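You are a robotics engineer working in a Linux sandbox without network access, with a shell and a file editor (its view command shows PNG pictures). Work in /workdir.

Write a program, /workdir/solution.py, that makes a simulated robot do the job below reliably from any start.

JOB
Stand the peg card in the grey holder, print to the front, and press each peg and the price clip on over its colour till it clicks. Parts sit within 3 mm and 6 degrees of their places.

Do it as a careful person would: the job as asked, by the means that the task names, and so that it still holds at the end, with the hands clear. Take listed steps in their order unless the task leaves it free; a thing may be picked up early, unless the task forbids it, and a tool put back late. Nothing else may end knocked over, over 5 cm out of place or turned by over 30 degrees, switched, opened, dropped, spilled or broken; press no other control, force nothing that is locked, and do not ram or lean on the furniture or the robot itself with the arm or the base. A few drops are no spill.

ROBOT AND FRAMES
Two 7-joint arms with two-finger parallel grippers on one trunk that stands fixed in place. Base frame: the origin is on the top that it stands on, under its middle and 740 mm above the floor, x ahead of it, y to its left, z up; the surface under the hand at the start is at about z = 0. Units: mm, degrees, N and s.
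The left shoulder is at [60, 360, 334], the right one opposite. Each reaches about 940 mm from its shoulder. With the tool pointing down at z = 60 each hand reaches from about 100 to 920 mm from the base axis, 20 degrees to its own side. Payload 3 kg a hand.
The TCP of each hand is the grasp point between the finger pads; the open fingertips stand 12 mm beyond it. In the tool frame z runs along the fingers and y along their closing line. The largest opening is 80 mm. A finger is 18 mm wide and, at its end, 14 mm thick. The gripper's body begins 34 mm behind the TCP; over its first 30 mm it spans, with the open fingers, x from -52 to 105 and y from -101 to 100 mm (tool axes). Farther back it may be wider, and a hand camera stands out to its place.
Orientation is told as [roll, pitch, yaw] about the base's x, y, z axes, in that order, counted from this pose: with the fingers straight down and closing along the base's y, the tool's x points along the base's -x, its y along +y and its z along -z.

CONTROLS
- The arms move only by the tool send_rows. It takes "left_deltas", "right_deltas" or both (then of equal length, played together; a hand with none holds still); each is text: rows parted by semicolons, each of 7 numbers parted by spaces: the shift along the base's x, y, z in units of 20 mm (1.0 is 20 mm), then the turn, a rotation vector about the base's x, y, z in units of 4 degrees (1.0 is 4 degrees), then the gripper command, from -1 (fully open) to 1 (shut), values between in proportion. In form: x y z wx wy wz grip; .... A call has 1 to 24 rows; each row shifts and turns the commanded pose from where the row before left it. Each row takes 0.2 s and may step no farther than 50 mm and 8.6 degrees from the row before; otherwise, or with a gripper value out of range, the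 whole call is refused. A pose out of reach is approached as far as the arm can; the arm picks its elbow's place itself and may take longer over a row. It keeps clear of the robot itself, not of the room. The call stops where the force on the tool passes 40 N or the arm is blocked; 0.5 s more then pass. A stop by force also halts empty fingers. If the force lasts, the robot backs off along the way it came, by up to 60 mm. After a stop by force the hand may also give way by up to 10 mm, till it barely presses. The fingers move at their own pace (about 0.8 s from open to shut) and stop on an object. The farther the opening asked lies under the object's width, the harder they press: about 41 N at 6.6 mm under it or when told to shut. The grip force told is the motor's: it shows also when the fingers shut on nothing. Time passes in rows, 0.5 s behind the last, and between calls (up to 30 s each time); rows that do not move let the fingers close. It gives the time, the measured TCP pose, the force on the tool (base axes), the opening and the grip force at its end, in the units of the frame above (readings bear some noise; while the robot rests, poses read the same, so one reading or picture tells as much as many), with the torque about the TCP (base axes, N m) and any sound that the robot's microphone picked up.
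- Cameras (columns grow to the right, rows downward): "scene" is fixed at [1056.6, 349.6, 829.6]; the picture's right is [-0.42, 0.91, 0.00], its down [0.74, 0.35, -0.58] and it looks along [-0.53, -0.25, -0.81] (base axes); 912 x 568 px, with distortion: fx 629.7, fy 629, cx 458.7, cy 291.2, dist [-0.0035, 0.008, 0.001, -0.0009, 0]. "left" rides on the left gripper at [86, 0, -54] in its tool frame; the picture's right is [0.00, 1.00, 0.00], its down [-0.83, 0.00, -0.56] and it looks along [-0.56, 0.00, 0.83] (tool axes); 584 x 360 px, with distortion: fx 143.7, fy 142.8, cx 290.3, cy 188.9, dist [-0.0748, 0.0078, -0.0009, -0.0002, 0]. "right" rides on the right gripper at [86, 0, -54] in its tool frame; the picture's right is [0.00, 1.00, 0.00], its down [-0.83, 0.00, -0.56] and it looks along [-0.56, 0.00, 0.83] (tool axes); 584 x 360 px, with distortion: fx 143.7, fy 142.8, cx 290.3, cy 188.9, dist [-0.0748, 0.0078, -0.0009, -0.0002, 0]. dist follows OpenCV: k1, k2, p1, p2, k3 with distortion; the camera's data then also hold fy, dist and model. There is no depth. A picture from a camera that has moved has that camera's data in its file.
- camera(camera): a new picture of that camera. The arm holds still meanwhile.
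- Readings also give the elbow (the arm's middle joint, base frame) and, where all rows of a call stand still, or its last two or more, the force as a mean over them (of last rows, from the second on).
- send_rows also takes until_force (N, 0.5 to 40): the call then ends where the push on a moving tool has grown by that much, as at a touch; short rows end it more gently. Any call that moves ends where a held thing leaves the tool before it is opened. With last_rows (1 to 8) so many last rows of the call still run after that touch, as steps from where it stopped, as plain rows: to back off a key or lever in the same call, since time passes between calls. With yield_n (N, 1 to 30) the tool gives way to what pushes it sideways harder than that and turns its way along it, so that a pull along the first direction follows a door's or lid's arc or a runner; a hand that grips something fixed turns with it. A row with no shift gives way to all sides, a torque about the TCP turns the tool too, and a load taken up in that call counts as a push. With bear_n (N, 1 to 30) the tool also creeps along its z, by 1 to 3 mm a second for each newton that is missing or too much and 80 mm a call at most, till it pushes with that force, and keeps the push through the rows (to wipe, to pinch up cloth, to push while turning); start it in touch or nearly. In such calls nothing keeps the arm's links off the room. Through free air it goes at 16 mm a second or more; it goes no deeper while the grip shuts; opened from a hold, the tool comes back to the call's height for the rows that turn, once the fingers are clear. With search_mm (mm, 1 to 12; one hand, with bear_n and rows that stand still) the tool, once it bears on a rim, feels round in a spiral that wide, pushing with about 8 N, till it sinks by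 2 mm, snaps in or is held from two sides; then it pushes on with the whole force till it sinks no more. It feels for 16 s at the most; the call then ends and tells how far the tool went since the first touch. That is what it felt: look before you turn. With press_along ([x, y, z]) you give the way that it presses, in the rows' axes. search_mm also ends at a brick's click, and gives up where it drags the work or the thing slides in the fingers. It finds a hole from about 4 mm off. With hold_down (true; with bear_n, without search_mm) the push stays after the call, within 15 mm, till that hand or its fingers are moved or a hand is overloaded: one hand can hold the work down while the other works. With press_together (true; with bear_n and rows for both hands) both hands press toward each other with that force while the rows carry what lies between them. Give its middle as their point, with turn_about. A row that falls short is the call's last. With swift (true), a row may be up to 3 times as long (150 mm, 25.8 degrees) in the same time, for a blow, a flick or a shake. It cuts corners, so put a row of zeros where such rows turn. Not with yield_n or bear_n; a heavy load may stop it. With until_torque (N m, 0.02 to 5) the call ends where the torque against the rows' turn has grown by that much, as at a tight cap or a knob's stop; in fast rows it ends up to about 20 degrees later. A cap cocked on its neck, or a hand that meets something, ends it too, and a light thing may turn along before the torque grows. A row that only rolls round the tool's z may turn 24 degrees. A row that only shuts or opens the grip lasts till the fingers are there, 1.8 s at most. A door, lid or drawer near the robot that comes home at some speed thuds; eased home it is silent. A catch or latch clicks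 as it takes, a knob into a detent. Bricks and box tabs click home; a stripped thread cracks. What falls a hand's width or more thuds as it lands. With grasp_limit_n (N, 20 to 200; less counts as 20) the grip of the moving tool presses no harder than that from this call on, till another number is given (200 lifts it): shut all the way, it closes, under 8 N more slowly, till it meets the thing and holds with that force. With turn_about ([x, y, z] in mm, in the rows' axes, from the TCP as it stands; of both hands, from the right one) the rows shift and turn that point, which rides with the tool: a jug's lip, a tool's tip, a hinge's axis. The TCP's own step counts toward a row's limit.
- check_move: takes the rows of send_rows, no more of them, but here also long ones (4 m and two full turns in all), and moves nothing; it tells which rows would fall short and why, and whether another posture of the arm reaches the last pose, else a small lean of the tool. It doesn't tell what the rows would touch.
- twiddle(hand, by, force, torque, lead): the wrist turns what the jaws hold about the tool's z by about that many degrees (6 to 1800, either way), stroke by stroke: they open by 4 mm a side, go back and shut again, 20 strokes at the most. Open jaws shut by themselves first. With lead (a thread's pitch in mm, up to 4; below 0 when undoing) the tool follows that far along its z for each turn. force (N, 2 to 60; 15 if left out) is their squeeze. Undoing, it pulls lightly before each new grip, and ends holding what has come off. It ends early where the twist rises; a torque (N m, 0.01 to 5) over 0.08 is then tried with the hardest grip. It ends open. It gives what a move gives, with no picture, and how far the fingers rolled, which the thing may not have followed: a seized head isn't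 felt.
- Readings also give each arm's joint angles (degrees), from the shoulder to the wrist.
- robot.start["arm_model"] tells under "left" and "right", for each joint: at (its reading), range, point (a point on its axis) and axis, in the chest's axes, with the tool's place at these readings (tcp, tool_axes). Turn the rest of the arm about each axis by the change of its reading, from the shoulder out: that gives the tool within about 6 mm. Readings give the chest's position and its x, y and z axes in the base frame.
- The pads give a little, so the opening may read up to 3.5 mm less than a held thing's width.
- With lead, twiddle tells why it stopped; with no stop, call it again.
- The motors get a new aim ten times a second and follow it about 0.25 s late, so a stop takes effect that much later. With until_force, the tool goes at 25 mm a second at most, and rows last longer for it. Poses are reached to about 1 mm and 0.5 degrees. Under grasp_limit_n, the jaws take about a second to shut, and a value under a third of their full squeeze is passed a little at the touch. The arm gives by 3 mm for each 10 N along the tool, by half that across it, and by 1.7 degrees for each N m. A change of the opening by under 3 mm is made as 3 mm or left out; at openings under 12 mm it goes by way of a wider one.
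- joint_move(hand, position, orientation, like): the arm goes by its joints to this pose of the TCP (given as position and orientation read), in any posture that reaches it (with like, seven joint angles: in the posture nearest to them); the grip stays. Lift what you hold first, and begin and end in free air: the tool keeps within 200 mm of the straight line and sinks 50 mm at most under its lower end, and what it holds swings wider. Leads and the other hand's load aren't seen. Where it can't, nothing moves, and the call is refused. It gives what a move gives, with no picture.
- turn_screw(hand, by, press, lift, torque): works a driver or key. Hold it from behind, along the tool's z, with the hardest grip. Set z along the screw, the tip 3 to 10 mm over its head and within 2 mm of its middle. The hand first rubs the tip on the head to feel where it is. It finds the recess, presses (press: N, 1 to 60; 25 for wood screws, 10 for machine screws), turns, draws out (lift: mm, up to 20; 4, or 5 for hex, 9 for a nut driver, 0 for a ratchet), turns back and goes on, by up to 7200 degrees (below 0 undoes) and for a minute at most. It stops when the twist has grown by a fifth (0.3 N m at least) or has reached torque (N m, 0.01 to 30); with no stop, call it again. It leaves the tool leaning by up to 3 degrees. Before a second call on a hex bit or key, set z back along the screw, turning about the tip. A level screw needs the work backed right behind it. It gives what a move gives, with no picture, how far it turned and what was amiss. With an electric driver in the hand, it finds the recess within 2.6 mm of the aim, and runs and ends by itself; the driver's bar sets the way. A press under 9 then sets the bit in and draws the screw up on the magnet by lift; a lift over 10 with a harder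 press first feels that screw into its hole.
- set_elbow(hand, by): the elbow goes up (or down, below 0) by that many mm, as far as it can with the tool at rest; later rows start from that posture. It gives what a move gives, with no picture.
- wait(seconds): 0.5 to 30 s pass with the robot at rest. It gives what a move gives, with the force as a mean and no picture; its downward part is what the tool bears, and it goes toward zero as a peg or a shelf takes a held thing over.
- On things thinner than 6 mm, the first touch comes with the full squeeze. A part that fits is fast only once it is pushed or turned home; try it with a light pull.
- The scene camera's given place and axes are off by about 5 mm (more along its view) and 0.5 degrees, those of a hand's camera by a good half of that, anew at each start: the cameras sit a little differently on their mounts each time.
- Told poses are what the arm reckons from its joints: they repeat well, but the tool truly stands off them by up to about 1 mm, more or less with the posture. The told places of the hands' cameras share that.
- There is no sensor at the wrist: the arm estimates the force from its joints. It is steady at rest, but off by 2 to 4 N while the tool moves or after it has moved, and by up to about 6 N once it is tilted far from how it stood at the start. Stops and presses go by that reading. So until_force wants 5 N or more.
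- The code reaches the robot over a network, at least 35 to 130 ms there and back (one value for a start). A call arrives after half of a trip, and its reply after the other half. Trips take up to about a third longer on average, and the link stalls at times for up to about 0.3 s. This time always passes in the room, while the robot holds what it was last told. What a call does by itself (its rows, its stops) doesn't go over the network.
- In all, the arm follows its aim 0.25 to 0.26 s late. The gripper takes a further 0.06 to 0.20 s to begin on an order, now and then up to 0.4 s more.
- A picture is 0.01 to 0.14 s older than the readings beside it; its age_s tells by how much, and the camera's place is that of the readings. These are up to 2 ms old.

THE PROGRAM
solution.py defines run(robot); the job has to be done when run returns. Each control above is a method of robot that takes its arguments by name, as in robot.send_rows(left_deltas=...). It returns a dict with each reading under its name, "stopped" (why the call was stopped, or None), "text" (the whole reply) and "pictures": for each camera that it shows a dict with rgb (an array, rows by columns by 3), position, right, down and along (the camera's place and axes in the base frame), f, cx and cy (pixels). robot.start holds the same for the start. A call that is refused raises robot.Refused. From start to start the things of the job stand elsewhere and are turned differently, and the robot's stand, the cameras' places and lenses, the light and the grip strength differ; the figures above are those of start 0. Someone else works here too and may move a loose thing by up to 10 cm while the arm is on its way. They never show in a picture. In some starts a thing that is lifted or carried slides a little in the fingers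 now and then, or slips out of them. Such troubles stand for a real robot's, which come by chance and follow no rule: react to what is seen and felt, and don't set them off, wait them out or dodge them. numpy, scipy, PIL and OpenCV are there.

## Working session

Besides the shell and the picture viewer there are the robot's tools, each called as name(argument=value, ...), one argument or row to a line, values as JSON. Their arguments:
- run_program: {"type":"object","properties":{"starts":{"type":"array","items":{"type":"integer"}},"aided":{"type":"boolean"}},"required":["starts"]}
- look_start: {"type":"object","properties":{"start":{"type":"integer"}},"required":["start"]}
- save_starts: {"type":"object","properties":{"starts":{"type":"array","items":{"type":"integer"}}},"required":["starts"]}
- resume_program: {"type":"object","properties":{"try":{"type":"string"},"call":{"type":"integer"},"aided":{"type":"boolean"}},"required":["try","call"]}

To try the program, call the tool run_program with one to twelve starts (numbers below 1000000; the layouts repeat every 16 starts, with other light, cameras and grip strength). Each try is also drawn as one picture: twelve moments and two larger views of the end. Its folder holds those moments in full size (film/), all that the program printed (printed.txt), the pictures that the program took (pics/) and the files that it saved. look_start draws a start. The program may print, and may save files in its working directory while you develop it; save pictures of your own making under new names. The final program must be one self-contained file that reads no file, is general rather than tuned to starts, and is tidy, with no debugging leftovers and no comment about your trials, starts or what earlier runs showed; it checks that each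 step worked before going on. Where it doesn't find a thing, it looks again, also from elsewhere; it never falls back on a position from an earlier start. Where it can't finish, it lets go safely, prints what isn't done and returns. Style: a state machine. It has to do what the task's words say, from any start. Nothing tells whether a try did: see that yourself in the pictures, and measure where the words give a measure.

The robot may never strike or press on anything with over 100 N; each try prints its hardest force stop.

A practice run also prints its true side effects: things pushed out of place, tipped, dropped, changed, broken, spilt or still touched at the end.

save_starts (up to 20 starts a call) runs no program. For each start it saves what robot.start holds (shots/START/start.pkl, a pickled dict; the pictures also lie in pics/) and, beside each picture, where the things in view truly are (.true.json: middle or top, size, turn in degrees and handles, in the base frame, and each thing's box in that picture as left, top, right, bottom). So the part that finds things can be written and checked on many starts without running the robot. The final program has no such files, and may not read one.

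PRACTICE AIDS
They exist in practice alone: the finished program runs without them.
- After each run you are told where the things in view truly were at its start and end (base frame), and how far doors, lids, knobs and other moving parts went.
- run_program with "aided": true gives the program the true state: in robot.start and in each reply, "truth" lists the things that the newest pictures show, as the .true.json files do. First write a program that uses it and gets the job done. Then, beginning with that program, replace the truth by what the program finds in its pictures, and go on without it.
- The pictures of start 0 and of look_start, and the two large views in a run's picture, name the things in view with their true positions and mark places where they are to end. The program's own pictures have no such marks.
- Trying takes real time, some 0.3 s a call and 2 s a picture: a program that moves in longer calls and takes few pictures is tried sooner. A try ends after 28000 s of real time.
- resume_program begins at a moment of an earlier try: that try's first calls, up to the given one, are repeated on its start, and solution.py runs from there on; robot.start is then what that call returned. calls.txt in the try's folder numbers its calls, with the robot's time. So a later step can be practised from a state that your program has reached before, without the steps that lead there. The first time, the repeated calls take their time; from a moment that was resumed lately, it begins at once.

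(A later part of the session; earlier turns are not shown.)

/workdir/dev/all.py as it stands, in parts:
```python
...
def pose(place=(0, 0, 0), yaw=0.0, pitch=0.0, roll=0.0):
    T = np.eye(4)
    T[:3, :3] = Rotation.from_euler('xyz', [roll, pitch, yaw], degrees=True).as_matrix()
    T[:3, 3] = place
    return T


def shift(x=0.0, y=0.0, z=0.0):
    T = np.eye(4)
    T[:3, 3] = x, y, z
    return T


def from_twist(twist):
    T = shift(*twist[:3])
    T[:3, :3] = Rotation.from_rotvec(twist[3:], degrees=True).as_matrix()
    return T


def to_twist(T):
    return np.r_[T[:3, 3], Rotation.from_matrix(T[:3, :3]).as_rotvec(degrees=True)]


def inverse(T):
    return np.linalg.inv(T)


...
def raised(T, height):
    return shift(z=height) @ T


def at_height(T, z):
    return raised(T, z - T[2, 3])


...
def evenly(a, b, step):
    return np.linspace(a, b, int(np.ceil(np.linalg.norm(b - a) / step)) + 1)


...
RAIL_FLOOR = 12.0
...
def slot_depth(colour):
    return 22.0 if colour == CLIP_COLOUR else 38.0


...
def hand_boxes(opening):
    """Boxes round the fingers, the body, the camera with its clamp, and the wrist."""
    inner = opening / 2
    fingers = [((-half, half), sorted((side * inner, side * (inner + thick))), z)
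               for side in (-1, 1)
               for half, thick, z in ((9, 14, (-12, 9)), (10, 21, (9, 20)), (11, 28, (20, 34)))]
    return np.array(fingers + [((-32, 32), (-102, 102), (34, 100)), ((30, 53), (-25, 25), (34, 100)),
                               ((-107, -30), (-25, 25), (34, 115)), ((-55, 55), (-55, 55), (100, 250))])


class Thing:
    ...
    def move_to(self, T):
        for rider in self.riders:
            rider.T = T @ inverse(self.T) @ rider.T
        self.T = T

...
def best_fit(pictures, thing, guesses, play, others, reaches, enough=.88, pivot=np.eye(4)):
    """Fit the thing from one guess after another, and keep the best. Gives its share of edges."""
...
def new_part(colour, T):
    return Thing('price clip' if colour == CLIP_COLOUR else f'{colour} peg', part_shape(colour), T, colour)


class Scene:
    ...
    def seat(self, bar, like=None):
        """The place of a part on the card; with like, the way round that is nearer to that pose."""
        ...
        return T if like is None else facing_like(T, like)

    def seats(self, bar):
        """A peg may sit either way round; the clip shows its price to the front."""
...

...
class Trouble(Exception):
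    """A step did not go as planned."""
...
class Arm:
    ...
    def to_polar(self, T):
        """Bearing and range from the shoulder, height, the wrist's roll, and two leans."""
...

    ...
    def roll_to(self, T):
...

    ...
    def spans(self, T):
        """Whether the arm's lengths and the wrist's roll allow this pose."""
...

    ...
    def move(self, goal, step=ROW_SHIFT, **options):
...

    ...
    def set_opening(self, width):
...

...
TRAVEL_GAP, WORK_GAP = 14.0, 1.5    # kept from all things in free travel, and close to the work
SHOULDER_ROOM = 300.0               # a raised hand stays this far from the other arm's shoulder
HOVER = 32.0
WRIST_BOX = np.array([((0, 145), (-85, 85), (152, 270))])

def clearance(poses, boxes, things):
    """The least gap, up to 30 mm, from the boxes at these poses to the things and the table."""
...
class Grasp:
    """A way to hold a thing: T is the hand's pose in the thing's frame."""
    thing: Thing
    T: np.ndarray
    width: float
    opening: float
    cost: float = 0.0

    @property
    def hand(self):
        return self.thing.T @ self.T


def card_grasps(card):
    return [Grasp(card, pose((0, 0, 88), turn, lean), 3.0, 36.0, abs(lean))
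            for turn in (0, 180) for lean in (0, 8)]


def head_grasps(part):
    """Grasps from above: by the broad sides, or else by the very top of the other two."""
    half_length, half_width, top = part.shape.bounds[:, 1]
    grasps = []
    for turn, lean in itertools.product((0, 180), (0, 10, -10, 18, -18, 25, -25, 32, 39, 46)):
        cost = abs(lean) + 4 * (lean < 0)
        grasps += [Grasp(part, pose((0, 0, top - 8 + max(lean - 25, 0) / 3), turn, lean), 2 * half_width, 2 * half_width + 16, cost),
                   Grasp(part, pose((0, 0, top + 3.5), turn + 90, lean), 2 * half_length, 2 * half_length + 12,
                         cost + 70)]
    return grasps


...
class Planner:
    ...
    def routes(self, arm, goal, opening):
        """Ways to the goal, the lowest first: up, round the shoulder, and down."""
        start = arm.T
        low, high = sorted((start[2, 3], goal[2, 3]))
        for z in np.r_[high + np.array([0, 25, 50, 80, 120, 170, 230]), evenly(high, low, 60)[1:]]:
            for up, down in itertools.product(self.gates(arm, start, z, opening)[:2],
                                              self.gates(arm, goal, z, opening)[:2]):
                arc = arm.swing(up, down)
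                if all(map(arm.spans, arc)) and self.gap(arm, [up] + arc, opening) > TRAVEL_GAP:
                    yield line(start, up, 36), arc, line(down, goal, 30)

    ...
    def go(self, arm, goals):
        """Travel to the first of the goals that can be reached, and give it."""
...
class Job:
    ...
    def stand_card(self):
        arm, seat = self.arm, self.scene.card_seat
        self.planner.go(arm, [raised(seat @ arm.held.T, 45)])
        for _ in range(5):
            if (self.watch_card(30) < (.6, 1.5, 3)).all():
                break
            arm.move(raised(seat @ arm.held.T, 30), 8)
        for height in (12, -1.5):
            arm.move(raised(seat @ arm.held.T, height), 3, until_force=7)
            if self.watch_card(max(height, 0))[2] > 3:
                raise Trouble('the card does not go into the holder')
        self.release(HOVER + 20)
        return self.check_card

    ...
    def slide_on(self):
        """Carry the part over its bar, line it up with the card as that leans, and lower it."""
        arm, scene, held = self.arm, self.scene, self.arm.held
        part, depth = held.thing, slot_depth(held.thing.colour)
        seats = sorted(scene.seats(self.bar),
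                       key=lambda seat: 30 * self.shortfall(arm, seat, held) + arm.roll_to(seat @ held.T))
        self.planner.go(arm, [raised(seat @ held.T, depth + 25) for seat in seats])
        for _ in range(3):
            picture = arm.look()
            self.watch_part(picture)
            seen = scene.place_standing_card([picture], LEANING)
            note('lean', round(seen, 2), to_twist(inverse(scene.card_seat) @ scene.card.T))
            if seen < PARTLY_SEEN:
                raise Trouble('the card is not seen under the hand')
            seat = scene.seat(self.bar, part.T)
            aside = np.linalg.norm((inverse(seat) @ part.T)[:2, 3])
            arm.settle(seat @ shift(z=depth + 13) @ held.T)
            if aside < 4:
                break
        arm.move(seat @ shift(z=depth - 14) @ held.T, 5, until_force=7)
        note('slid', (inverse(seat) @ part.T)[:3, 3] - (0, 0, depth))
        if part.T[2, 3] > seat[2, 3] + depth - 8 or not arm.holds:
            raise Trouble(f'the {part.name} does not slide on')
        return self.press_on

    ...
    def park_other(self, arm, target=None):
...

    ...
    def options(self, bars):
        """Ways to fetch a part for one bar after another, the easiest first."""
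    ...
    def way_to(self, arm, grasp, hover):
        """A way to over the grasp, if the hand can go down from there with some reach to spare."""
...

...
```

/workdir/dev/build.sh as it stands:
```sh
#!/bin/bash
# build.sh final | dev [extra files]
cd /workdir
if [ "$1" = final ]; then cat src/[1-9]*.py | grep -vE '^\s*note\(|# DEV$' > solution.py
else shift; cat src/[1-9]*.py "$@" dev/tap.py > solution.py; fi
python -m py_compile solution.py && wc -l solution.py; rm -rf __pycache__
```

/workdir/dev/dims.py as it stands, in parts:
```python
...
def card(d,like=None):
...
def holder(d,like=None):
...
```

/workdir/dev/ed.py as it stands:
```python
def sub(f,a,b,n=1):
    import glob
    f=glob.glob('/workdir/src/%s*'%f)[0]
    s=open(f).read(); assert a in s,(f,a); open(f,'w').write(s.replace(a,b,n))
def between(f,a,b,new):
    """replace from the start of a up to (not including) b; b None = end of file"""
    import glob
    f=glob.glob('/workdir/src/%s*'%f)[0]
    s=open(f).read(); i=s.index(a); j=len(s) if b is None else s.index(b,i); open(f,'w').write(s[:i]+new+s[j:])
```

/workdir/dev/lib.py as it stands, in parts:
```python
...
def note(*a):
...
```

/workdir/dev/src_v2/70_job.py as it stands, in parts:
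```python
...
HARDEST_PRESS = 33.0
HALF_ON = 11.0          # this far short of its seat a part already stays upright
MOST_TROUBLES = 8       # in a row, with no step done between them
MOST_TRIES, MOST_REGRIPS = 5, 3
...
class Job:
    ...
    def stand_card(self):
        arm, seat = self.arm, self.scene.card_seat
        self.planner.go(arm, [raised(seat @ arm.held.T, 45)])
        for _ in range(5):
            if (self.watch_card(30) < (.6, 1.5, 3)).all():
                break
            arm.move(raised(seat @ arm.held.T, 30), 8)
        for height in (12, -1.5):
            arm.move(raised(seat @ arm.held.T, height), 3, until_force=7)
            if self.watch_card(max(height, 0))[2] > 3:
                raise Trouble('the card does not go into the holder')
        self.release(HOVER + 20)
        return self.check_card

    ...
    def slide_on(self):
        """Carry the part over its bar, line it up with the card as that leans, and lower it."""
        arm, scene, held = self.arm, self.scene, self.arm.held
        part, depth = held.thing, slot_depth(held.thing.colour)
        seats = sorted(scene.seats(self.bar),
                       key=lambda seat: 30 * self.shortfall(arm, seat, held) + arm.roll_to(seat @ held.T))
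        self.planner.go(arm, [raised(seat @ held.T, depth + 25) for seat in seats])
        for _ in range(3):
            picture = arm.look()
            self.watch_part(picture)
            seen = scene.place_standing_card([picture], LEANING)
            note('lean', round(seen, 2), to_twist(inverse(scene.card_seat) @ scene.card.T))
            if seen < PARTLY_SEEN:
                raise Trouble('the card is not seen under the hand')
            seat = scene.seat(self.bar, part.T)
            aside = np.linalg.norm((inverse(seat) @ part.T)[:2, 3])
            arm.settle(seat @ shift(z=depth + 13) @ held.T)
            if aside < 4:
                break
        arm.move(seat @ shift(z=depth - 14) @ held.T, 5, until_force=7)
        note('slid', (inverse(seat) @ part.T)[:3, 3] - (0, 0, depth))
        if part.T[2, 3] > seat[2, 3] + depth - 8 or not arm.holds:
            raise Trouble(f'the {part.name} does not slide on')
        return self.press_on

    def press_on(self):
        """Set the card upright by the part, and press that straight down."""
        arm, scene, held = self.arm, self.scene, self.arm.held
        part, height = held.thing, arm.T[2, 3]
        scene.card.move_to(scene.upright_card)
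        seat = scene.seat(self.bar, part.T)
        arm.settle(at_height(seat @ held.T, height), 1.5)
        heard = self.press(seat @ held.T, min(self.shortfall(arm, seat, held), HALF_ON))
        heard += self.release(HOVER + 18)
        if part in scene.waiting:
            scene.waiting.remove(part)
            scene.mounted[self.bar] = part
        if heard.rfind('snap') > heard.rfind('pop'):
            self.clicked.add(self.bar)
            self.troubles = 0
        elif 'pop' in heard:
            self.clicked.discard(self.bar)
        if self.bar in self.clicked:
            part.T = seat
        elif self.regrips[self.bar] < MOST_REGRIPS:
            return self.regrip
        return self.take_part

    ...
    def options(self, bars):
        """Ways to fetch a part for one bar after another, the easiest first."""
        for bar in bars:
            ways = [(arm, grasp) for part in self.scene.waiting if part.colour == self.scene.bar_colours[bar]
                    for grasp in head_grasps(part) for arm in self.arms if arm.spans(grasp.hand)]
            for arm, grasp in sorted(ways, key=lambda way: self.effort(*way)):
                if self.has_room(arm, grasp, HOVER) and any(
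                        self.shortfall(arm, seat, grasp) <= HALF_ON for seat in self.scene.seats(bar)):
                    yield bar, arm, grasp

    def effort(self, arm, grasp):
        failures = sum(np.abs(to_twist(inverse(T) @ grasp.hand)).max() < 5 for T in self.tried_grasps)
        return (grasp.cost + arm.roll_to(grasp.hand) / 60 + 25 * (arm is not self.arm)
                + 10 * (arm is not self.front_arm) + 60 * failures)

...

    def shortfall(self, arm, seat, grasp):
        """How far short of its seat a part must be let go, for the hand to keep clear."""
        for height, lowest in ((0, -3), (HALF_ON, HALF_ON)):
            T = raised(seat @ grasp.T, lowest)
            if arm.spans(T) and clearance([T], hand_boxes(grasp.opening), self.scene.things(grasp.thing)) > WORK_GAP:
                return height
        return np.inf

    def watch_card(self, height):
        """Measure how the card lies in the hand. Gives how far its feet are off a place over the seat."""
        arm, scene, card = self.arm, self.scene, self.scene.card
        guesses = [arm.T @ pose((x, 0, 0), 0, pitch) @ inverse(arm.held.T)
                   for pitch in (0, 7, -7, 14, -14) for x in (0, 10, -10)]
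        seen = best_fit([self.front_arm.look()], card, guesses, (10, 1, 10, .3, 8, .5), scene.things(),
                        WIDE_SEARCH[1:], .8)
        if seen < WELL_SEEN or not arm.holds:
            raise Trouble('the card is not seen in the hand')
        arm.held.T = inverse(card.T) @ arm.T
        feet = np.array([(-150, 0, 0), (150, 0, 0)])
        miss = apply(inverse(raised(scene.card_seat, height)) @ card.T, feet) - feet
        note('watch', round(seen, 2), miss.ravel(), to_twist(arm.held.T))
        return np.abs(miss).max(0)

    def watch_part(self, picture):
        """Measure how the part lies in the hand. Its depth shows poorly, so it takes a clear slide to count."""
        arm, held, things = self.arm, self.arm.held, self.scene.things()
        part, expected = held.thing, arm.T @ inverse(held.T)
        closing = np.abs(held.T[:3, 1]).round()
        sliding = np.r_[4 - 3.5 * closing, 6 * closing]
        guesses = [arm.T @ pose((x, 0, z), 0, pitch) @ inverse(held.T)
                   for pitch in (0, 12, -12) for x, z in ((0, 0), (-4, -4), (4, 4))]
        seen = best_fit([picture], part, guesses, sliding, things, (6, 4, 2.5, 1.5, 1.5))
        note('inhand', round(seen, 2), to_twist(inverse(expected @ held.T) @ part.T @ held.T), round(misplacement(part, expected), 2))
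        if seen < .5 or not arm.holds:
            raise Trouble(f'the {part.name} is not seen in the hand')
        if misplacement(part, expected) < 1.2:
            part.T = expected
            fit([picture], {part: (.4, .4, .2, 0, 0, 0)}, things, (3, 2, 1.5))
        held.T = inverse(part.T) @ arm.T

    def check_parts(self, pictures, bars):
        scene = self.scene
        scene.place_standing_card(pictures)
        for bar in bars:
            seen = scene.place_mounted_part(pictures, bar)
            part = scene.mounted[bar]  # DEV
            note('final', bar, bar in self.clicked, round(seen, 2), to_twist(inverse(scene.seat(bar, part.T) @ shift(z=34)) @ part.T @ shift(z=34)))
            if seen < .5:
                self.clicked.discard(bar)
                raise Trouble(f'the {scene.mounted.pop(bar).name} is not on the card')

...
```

```bash
cd /workdir/dev && python - <<'E'
from ed import *
between('70','    def watch_part(self','    def check_parts(','''    def watch_part(self, picture):
        """Measure how the part lies in the hand. A slide aside looks like one down, which is likelier."""
        arm, held = self.arm, self.arm.held
        part = held.thing
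        guesses = [arm.T @ pose((0, 0, z), 0, pitch) @ inverse(held.T) for pitch in (0, 12, -12) for z in (0, -6)]
        seen = best_fit([picture], part, guesses, SLIDING, self.scene.things(), (6, 4, 2.5, 1.5, 1.5), .75, held.T)
        slide = to_twist(inverse(arm.T) @ part.T @ held.T)
        note('inhand', round(seen, 2), slide, 2.0 * (np.abs(slide) > CLEAR_SLIDE)[2:].any())
        if seen < .5 or not arm.holds:
            raise Trouble(f'the {part.name} is not seen in the hand')
        held.T = held.T @ inverse(from_twist(slide * (np.abs(slide) > CLEAR_SLIDE)))
        part.T = arm.T @ inverse(held.T)

''')
sub('70','''HALF_ON = 11.0          # this far short of its seat a part already stays upright
''','''SLIDING = (.4, .5, 4, .5, 6, .5)        # play of a part in the fingers
CLEAR_SLIDE = (2, 0, 3.5, 3, 6, 3)      # less than this cannot be told from the camera's error
NUDGES = ((0, 0), (0, 1), (0, -1), (1, 0), (-1, 0), (0, 2), (0, -2))
''')
between('70','    def shortfall(self','    def watch_card(','''    def shortfall(self, arm, seat, grasp):
        """How far short of its seat a part must be let go, for the hand to keep clear."""
        things = self.scene.things(grasp.thing)
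        for height, lowest in ((0, -3), (11, 11), (16, 16)):
            T = raised(seat @ grasp.T, lowest)
            stays_on = height <= slot_depth(grasp.thing.colour) / 2
            if stays_on and arm.spans(T) and clearance([T], hand_boxes(grasp.opening), things) > WORK_GAP:
                return height
        return np.inf

    def nudge(self, size):
        """A small shift that differs from one attempt at a step to the next."""
        return shift(*np.multiply(size, NUDGES[self.troubles % len(NUDGES)]))

''')
sub('70','self.shortfall(arm, seat, grasp) <= HALF_ON for','self.shortfall(arm, seat, grasp) < np.inf for')
sub('70','min(self.shortfall(arm, seat, held), HALF_ON))','min(self.shortfall(arm, seat, held), slot_depth(part.colour) / 2))')
sub('70','''        for height in (12, -1.5):
            arm.move(raised(seat @ arm.held.T, height), 3, until_force=7)''','''        for height, aim in ((12, seat @ self.nudge(.7)), (-1.5, seat)):
            arm.move(raised(aim @ arm.held.T, height), 2, until_force=7)''')
sub('70','''            seat = scene.seat(self.bar, part.T)
            aside''','''            seat = scene.seat(self.bar, part.T) @ self.nudge((1, 2.5))
            aside''')
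sub('70','''        arm.move(seat @ shift(z=depth - 14) @ held.T, 5, until_force=7)''','''        arm.move(seat @ shift(z=max(depth - 14, depth / 2)) @ held.T, 5, until_force=7)''')
sub('70','''        return (grasp.cost + arm.roll_to(grasp.hand) / 60 + 25 * (arm is not self.arm)
                + 10 * (arm is not self.front_arm) + 60 * failures)''','''        in_the_open = min(self.front_arm.to_polar(grasp.hand)[1], SHOULDER_ROOM)
        return (grasp.cost + arm.roll_to(grasp.hand) / 60 + 25 * (arm is not self.arm)
                + 10 * (arm is not self.front_arm) + 60 * failures + in_the_open / 4)''')
sub('60','''        for z in np.r_[high + np.array([0, 25, 50, 80, 120, 170, 230]), evenly(high, low, 60)[1:]]:''','''        high = max(low, min(high, TRAVEL_HEIGHT))
        for z in np.r_[high + np.array([0, 25, 50, 80, 120, 170, 230]), evenly(high, low, 60)[1:]]:''')
sub('60','HOVER = 32.0','HOVER, TRAVEL_HEIGHT = 32.0, 220.0')
E
grep -n "nudge\|troubles" ../src/70_job.py
```

```text
36:        self.troubles = 0
49:                self.troubles += 1
51:                state = self.recover if self.troubles <= MOST_TROUBLES else self.finish
71:        places = [pose((x + 15 * self.troubles, side * y, SURVEY_HEIGHT), -side * yaw) for x, y, yaw in SURVEY_VIEWS]
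99:        for height, aim in ((12, seat @ self.nudge(.7)), (-1.5, seat)):
113:        self.card_stands, self.troubles = True, 0
156:            seat = scene.seat(self.bar, part.T) @ self.nudge((1, 2.5))
181:            self.troubles = 0
303:    def nudge(self, size):
305:        return shift(*np.multiply(size, NUDGES[self.troubles % len(NUDGES)]))
```

```bash
cd /workdir/dev && python - <<'E'
from ed import *
between('70','    def nudge(self','    def watch_card(','')
sub('70','NUDGES = ((0, 0), (0, 1), (0, -1), (1, 0), (-1, 0), (0, 2), (0, -2))\n','')
sub('60','WRIST_BOX =','NUDGES = ((0, 0), (0, 1), (0, -1), (1, 0), (-1, 0), (0, 2), (0, -2))\nWRIST_BOX =')
sub('60','''    cost: float = 0.0
''','''    cost: float = 0.0
    misses: int = 0         # attempts at fitting the thing that have failed
''')
sub('60','''        return self.thing.T @ self.T

''','''        return self.thing.T @ self.T

    def nudge(self, size):
        """A small shift that differs from one attempt to the next."""
        return shift(*np.multiply(size, NUDGES[self.misses % len(NUDGES)]))

''')
sub('70','self.nudge(.7)','arm.held.nudge(.7)')
sub('70','self.nudge((1, 2.5))','held.nudge((1, 2.5))')
sub('70','''                raise Trouble('the card does not go into the holder')''','''                arm.held.misses += 1
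                raise Trouble('the card does not go into the holder')''')
sub('70','''            raise Trouble(f'the {part.name} does not slide on')''','''            held.misses += 1
            raise Trouble(f'the {part.name} does not slide on')''')
E
cat > e9.py <<'E'


class Reach(Job):
    def take_card(self):
        scene=self.scene; arm=self.front_arm; side=arm.side
        if abs(scene.holder.T[0,3]-550)<5 and abs(scene.holder.T[1,3]+100)<5:
            arm.set_opening(20)
            for lean,yaw,x in ((0,0,570),(44,0,570),(55,0,570),(70,0,570),(-25,0,620),(-46,0,620),(-60,0,620)):
                self.planner.go(arm,[pose((x,-330,170),yaw,lean)])
                arm.move(pose((x,-330,90),yaw,lean),20)
                arm.move(pose((x,-330,8),yaw,lean),1.5,until_force=6)
                note('TOUCH',lean,arm.T[2,3],arm.force)
                arm.move(at_height(arm.T,170))
        rng=np.random.default_rng(int(abs(arm.mount[0])*1e4))
        scene.card.move_to(scene.card_seat)
        for bar,c in enumerate(scene.bar_colours):
            if bar!=9 and bar<12: scene.mounted[bar]=new_part(c,scene.seat(bar))
        self.planner.go(arm,[raised(scene.seat(6),150)@pose(yaw=t) for t in (0,180)])
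        cases=[(rng.uniform(0,85),rng.uniform(115,260),rng.uniform(-40,40)) for _ in range(40)]
        cases.sort(); res={}
        for who in (self.front_arm,self.back_arm):
            for b,r,y in cases:
                T=pose((*arm.shoulder[:2],RAIL_FLOOR),-side*b)@pose((r,0,0),side*b-side*y)
                real=scene.waiting; scene.waiting=[new_part(scene.bar_colours[9],T)]
                n=0; got=None
                for bar,a,g in self.options([9]):
                    if a is not who: continue
                    try: self.park_other(a,g.hand)
                    except Trouble as t: note('PARK',t)
                    n+=1
                    if self.way_to(a,g,HOVER):
                        got=('A' if g.cost>=70 else 'b')+'%d/%g'%(round(-np.degrees(np.arcsin(g.T[2,0]))),min(self.shortfall(a,s,g) for s in scene.seats(9))); break
                res.setdefault((b,r,y),[]).append('%s(%d)'%(got,n)); scene.waiting=real
        for k,v in res.items(): note('REACH',*np.round(k).astype(int),*v)
        return None
def run(robot): Reach(robot).run()
E
./build.sh dev dev/e9.py
```

```text
1497 solution.py
```

run_program(
  starts=[3,8,14],
  aided=true,
)

```text
start 3: the program ran to its end; ended at 494 s after 871 calls; force stops 0; side effects: none; picture: runs/018_start3/film.png
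truly, at the start (base frame, mm): peg card middle [466.0, -2.0, 65.0], turned 10.0 degrees; red peg middle [481.0, -215.0, 46.0], turned -9.0 degrees; yellow peg middle [303.0, -187.0, 46.0], turned -9.0 degrees; green peg middle [774.0, -192.0, 46.0], turned 5.0 degrees; blue peg middle [702.0, -199.0, 46.0], turned 5.0 degrees; red peg middle [810.0, -189.0, 46.0], turned 5.0 degrees; yellow peg middle [410.0, -204.0, 46.0], turned -9.0 degrees; green peg middle [338.0, -192.0, 46.0], turned -9.0 degrees; blue peg middle [666.0, -202.0, 46.0], turned 5.0 degrees; red peg middle [738.0, -196.0, 46.0], turned 5.0 degrees; yellow peg middle [374.0, -198.0, 46.0], turned -9.0 degrees; green peg middle [846.0, -186.0, 46.0], turned 5.0 degrees; blue peg middle [445.0, -209.0, 46.0], turned -9.0 degrees; price clip middle [812.0, -3.0, 38.0], turned 32.0 degrees; card rest middle [466.0, -2.0, 14.0], turned 10.0 degrees; leaflet middle [517.0, 276.0, 133.0], turned 20.0 degrees
truly, at the end (base frame, mm): peg card middle [466.0, -2.0, 65.0], turned 10.0 degrees; red peg middle [481.0, -215.0, 46.0], turned -9.0 degrees; yellow peg middle [303.0, -187.0, 46.0], turned -9.0 degrees; green peg middle [774.0, -192.0, 46.0], turned 5.0 degrees; blue peg middle [702.0, -199.0, 46.0], turned 5.0 degrees; red peg middle [810.0, -189.0, 46.0], turned 5.0 degrees; yellow peg middle [410.0, -204.0, 46.0], turned -9.0 degrees; green peg middle [338.0, -192.0, 46.0], turned -9.0 degrees; blue peg middle [666.0, -202.0, 46.0], turned 5.0 degrees; red peg middle [738.0, -196.0, 46.0], turned 5.0 degrees; yellow peg middle [374.0, -198.0, 46.0], turned -9.0 degrees; green peg middle [846.0, -186.0, 46.0], turned 5.0 degrees; blue peg middle [445.0, -209.0, 46.0], turned -9.0 degrees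; price clip middle [812.0, -3.0, 38.0], turned 32.0 degrees; leaflet middle [517.0, 276.0, 133.0], turned 20.0 degrees
take_card: the right hand has no free way

start 8: the program ran to its end; ended at 137 s after 567 calls; force stops 0; side effects: none; picture: runs/018_start8/film.png
truly, at the start (base frame, mm): peg card middle [578.0, 8.0, 65.0], turned -1.0 degrees; red peg middle [331.0, -298.0, 46.0], turned -32.0 degrees; yellow peg middle [178.0, -203.0, 46.0], turned -32.0 degrees; green peg middle [675.0, -194.0, 46.0], turned -7.0 degrees; blue peg middle [603.0, -186.0, 46.0], turned -7.0 degrees; red peg middle [710.0, -198.0, 46.0], turned -7.0 degrees; yellow peg middle [270.0, -260.0, 46.0], turned -32.0 degrees; green peg middle [209.0, -222.0, 46.0], turned -32.0 degrees; blue peg middle [567.0, -181.0, 46.0], turned -7.0 degrees; red peg middle [639.0, -190.0, 46.0], turned -7.0 degrees; yellow peg middle [240.0, -241.0, 46.0], turned -32.0 degrees; green peg middle [746.0, -202.0, 46.0], turned -7.0 degrees; blue peg middle [301.0, -279.0, 46.0], turned -32.0 degrees; price clip middle [788.0, 6.0, 38.0], turned -28.0 degrees; leaflet middle [391.0, 170.0, 133.0], turned -5.0 degrees; card rest middle [578.0, 8.0, 14.0], turned -1.0 degrees
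truly, at the end (base frame, mm): peg card middle [578.0, 8.0, 65.0], turned -1.0 degrees; red peg middle [331.0, -298.0, 46.0], turned -32.0 degrees; yellow peg middle [178.0, -203.0, 46.0], turned -32.0 degrees; green peg middle [675.0, -194.0, 46.0], turned -7.0 degrees; blue peg middle [603.0, -186.0, 46.0], turned -7.0 degrees; red peg middle [710.0, -198.0, 46.0], turned -7.0 degrees; yellow peg middle [270.0, -260.0, 46.0], turned -32.0 degrees; green peg middle [209.0, -222.0, 46.0], turned -32.0 degrees; blue peg middle [567.0, -181.0, 46.0], turned -7.0 degrees; red peg middle [639.0, -190.0, 46.0], turned -7.0 degrees; yellow peg middle [240.0, -241.0, 46.0], turned -32.0 degrees; green peg middle [746.0, -202.0, 46.0], turned -7.0 degrees; blue peg middle [301.0, -279.0, 46.0], turned -32.0 degrees; price clip middle [788.0, 6.0, 38.0], turned -28.0 degrees; leaflet middle [391.0, 170.0, 133.0], turned -5.0 degrees

start 14: the program ran to its end; ended at 143 s after 686 calls; force stops 0; side effects: none; picture: runs/018_start14/film.png
truly, at the start (base frame, mm): peg card middle [600.0, -18.0, 65.0], turned -176.0 degrees; red peg middle [619.0, 160.0, 46.0], turned -151.0 degrees; yellow peg middle [777.0, 246.0, 46.0], turned -151.0 degrees; green peg middle [240.0, 236.0, 46.0], turned 142.0 degrees; blue peg middle [297.0, 192.0, 46.0], turned 142.0 degrees; red peg middle [211.0, 258.0, 46.0], turned 142.0 degrees; yellow peg middle [682.0, 194.0, 46.0], turned -151.0 degrees; green peg middle [746.0, 229.0, 46.0], turned -151.0 degrees; blue peg middle [325.0, 170.0, 46.0], turned 142.0 degrees; red peg middle [268.0, 214.0, 46.0], turned 142.0 degrees; yellow peg middle [714.0, 212.0, 46.0], turned -151.0 degrees; green peg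 middle [183.0, 280.0, 46.0], turned 142.0 degrees; blue peg middle [651.0, 177.0, 46.0], turned -151.0 degrees; price clip middle [229.0, 78.0, 38.0], turned 171.0 degrees; card rest middle [600.0, -18.0, 14.0], turned -176.0 degrees; leaflet middle [373.0, -209.0, 133.0], turned 173.0 degrees
truly, at the end (base frame, mm): peg card middle [600.0, -18.0, 65.0], turned -176.0 degrees; red peg middle [619.0, 160.0, 46.0], turned -151.0 degrees; yellow peg middle [777.0, 246.0, 46.0], turned -151.0 degrees; green peg middle [240.0, 236.0, 46.0], turned 142.0 degrees; blue peg middle [297.0, 192.0, 46.0], turned 142.0 degrees; red peg middle [211.0, 258.0, 46.0], turned 142.0 degrees; yellow peg middle [682.0, 194.0, 46.0], turned -151.0 degrees; green peg middle [746.0, 229.0, 46.0], turned -151.0 degrees; blue peg middle [325.0, 170.0, 46.0], turned 142.0 degrees; red peg middle [268.0, 214.0, 46.0], turned 142.0 degrees; yellow peg middle [714.0, 212.0, 46.0], turned -151.0 degrees; green peg middle [183.0, 280.0, 46.0], turned 142.0 degrees; blue peg middle [651.0, 177.0, 46.0], turned -151.0 degrees; price clip middle [229.0, 78.0, 38.0], turned 171.0 degrees; leaflet middle [373.0, -209.0, 133.0], turned 173.0 degrees
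```

```bash
cd /workdir/runs; grep -h -B1 TOUCH 018_start3/notes.txt | grep -v '^--' | sed 's/, / /g' | cut -c1-150 | head -40; grep -h 'PARK\|REFUSED' 018*/notes.txt | sort | uniq -c; grep -H REACH 018*/notes.txt | sed 's/018_start//;s/.notes.txt:REACH//' | sort -k2,2n | paste - - - | column -t -s$'\t'
```

```text
  #24 t55 r [570.2 -329.2 12.5] [0.0 -0.1 0.1] F [1.3 -0.2 3.2] w 20.2 0.0 {'until_force': 6}  stopped in row 7 (right hand): the force on the tool ch
TOUCH 0 12.5 [ 1.3 -0.2  3.2]
  #31 t73 r [570.7 -330.1 15.5] [-0.2 44.0 -0.3] F [0.2 2.1 1.1] w 20.2 0.1 {'until_force': 6}  stopped in row 4 (right hand): the force on the tool c
TOUCH 44 15.5 [0.2 2.1 1.1]
  #38 t90 r [570.7 -329.4 16.8] [-0.3 54.9 -0.3] F [0.7 3.3 0.1] w 20.2 0.1 {'until_force': 6}  stopped in row 3 (right hand): the force on the tool c
TOUCH 55 16.8 [0.7 3.3 0.1]
  #44 t104 r [569.6 -329.8 33.6] [-0.5 69.9 -0.4] F [0.1 2.6 2.2] w 20.2 0.0 {'until_force': 6}  stopped in row 16 (right hand): the force on the tool
TOUCH 70 33.6 [0.1 2.6 2.2]
  #51 t123 r [620.0 -330.2 15.2] [0.2 -25.0 0.0] F [-0.1 -0.5 1.1] w 20.2 0.1 {'until_force': 6}  stopped in row 4 (right hand): the force on the tool
TOUCH -25 15.2 [-0.1 -0.5  1.1]
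  #60 t149 r [632.1 -327.8 75.5] [-1.0 -40.0 0.1] F [1.0 0.1 -0.5] w 20.2 0.0 {'until_force': 6}  
TOUCH -46 75.5 [ 1.   0.1 -0.5]
  #86 t200 r [569.9 -329.9 12.5] [-0.2 0.2 0.0] F [-0.2 -0.9 0.5] w 20.2 0.0 {'until_force': 6}  stopped in row 6 (right hand): the force on the tool 
TOUCH 0 12.5 [-0.2 -0.9  0.5]
  #93 t218 r [570.6 -329.4 15.3] [0.0 43.9 0.2] F [1.1 0.7 1.3] w 20.2 0.0 {'until_force': 6}  stopped in row 5 (right hand): the force on the tool ch
TOUCH 44 15.3 [1.1 0.7 1.3]
  #100 t235 r [570.5 -329.4 16.8] [-0.2 54.9 0.2] F [-0.3 2.2 0.9] w 20.2 0.0 {'until_force': 6}  stopped in row 3 (right hand): the force on the tool
TOUCH 55 16.8 [-0.3  2.2  0.9]
  #106 t249 r [570.6 -330.4 33.5] [-0.4 69.9 -0.3] F [1.1 1.6 1.2] w 20.2 0.0 {'until_force': 6}  stopped in row 15 (right hand): the force on the too
TOUCH 70 33.5 [1.1 1.6 1.2]
  #113 t268 r [620.4 -329.2 15.1] [0.2 -24.9 -0.3] F [1.8 0.0 1.6] w 20.2 0.1 {'until_force': 6}  stopped in row 5 (right hand): the force on the tool
TOUCH -25 15.1 [1.8 0.  1.6]
  #119 t283 r [619.9 -328.7 33.8] [-0.1 -45.4 -0.3] F [-0.1 -1.1 0.1] w 20.2 0.1 {'until_force': 6}  stopped in row 16 (right hand): the force on the 
TOUCH -46 33.8 [-0.1 -1.1  0.1]
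  #126 t296 r [622.8 -327.0 79.7] [-0.8 -57.3 -0.4] F [1.4 0.5 0.4] w 20.2 0.1 {'until_force': 6}  
TOUCH -60 79.7 [1.4 0.5 0.4]bash: column: command not found
```

```bash
cd /workdir/runs; grep -H REACH 018*/notes.txt | sed 's/018_start//;s/.notes.txt:REACH//' | sort -k2,2n | paste -d'|' - - - 
```

```text
14 0 151 28 b39/11(1) b-10/0(5)|14 1 242 33 b18/0(1) b0/0(1)|8 1 167 -6 b32/11(1) b-10/0(6)
14 2 192 -3 b25/0(1) b0/0(2)|8 3 190 -23 b32/11(1) b0/0(2)|8 4 150 -4 b39/11(1) b-10/0(6)
14 6 199 -38 b32/11(1) b0/0(1)|3 6 222 20 b18/0(1) b0/0(1)|8 7 222 -6 b18/0(1) b0/0(1)
8 7 231 1 b18/0(1) b0/0(1)|14 8 235 -14 b18/0(1) b0/0(1)|3 8 165 18 b32/11(1) b-10/0(5)
8 8 140 30 b39/11(1) b25/0(12)|8 8 153 26 b39/11(1) b-10/0(5)|14 11 135 36 b46/11(1) b32/11(16)
8 11 154 35 b39/11(1) b-10/0(5)|14 12 249 23 b10/0(1) b0/0(1)|3 12 148 -33 b46/11(1) b25/0(11)
3 13 187 12 b32/11(1) b0/0(2)|8 14 143 14 b39/11(1) b-18/0(9)|8 14 185 7 b32/11(1) b0/0(2)
8 14 201 24 b25/0(1) b0/0(1)|14 15 228 -31 b25/0(1) b0/0(1)|3 15 118 -9 None(1) None(35)
3 15 248 -36 b18/0(1) b0/0(1)|8 15 241 -14 b18/0(1) b0/0(1)|8 15 257 2 b10/0(1) b0/0(1)
8 16 184 -20 b32/11(1) b0/0(2)|3 17 259 -9 b10/0(1) b0/0(1)|3 20 147 -7 b39/11(1) b-18/0(10)
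14 21 222 -17 b25/0(1) b0/0(1)|14 22 241 -13 b18/0(1) b0/0(1)|3 22 212 -18 b25/0(1) b0/0(1)
14 24 247 -9 b18/0(1) b0/0(1)|3 24 137 -25 b46/11(1) None(28)|14 25 258 -16 b10/0(1) b0/0(1)
3 25 169 0 b32/11(1) b0/0(2)|3 28 163 5 b39/11(1) b0/0(2)|3 29 236 4 b18/0(1) b0/0(1)
3 29 258 -39 b18/0(1) b0/0(1)|14 30 211 -3 b25/0(1) b0/0(1)|14 31 137 5 b46/11(1) b25/0(11)
14 31 158 23 b39/11(1) b-10/0(5)|8 31 172 13 b32/11(1) b0/0(1)|14 32 165 -20 b46/11(1) b18/0(7)
14 32 232 -32 b25/0(1) b0/0(1)|3 33 163 38 b32/11(1) b0/0(1)|3 34 250 22 b10/0(1) b0/0(1)
8 34 188 15 b32/11(1) b0/0(1)|8 35 252 15 b10/0(1) b0/0(1)|14 36 238 16 b18/0(1) b0/0(1)
14 36 245 5 b18/0(1) b0/0(1)|8 36 234 -21 b25/0(1) b0/0(1)|3 37 220 29 b18/0(1) b0/0(1)
8 37 214 -29 b32/11(1) b0/0(1)|8 37 252 16 b10/0(1) b0/0(1)|3 38 213 -10 b25/0(1) b0/0(1)
14 39 128 32 b46/11(1) b32/11(16)|14 39 206 -18 b32/11(1) b0/0(1)|3 39 245 -28 b25/0(1) b0/0(1)
8 40 225 -6 b25/0(1) b0/0(1)|3 41 204 36 b25/0(1) b0/0(1)|8 43 194 11 b32/11(1) b0/0(1)
14 45 194 -28 b46/11(1) b32/11(15)|3 46 133 -25 A46/16(1) None(28)|3 46 244 -34 b32/11(1) b0/0(1)
8 46 133 25 b46/11(1) b32/11(16)|14 47 201 -13 b39/11(1) b0/0(1)|14 47 237 -29 b32/11(1) b0/0(1)
3 47 115 3 None(0) None(36)|3 48 177 20 b32/11(1) b0/0(1)|8 49 218 25 b25/0(1) b0/0(1)
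8 51 146 21 b39/11(1) b-18/0(9)|8 51 219 -3 b25/0(1) b0/0(1)|14 52 240 15 b18/0(1) b0/0(1)
14 53 160 21 b39/11(1) b0/0(1)|3 53 192 33 b32/11(1) b0/0(1)|3 53 256 -38 b32/11(1) b0/0(1)
8 53 236 -34 b39/11(1) b0/0(1)|8 54 138 -8 A46/16(1) A39/16(38)|3 55 218 -21 b39/11(1) b0/0(1)
8 55 118 -34 A46/16(1) None(29)|14 56 148 -20 A39/16(1) A-18/16(25)|14 56 180 31 b32/11(1) b0/0(1)
14 57 135 6 None(1) None(40)|3 58 131 -34 A46/16(1) None(28)|14 59 139 -23 A39/16(1) A-25/16(27)
8 59 150 -10 A39/16(1) A-18/16(29)|14 60 155 -16 A39/16(1) A-10/16(25)|14 61 175 0 b46/11(1) b32/11(15)
8 61 160 25 b39/11(1) b-10/0(5)|8 62 141 7 A46/16(1) A18/16(28)|14 63 192 -32 A25/16(1) A0/11(21)
14 63 236 -17 b32/11(1) b0/0(1)|3 63 217 29 b25/0(1) b0/0(1)|14 65 241 16 b18/0(1) b0/0(1)
8 65 133 11 None(1) None(38)|3 66 191 34 b32/11(1) b0/0(1)|3 67 175 27 b39/11(1) b10/0(4)
8 67 248 -4 b25/0(1) b0/0(1)|8 68 213 19 b25/0(1) b0/0(1)|14 69 128 5 None(1) None(40)
14 69 163 22 b39/11(1) b18/0(8)|3 70 251 11 b18/0(1) b0/0(1)|8 72 181 22 b39/11(1) b10/0(4)
8 72 231 -35 b32/11(1) b0/0(1)|3 75 186 -40 b46/11(1) b25/0(12)|8 75 243 -12 b39/11(1) b0/0(1)
3 76 119 28 None(0) None(36)|14 77 193 -2 b46/11(1) b46/11(19)|3 78 125 -24 A46/16(1) None(28)
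3 78 134 3 A46/16(1) A32/16(36)|8 78 254 1 b25/0(1) b0/0(1)|14 80 193 -32 b39/11(1) b18/0(8)
3 80 128 -19 A46/16(1) None(36)|3 81 232 34 b25/0(1) b0/0(1)|3 81 238 6 b32/11(1) b0/0(1)
8 82 218 -10 b46/11(1) b0/0(1)|14 83 230 37 b25/0(1) b0/0(1)|3 83 239 -9 b39/11(1) b0/0(1)
```

```bash
cd /workdir/dev && python - <<'E'
from ed import *
sub('20','((30, 53), (-25, 25), (34, 100))','((30, 53), (-25, 25), (44, 100))')
sub('20','((-107, -30), (-25, 25), (34, 115))','((-107, -30), (-25, 25), (46, 115))')
sub('60','25, -25, 32, 39, 46))','25, -25, 32, 39, 46, 53))')
E
./build.sh dev
```

```text
1461 solution.py
```

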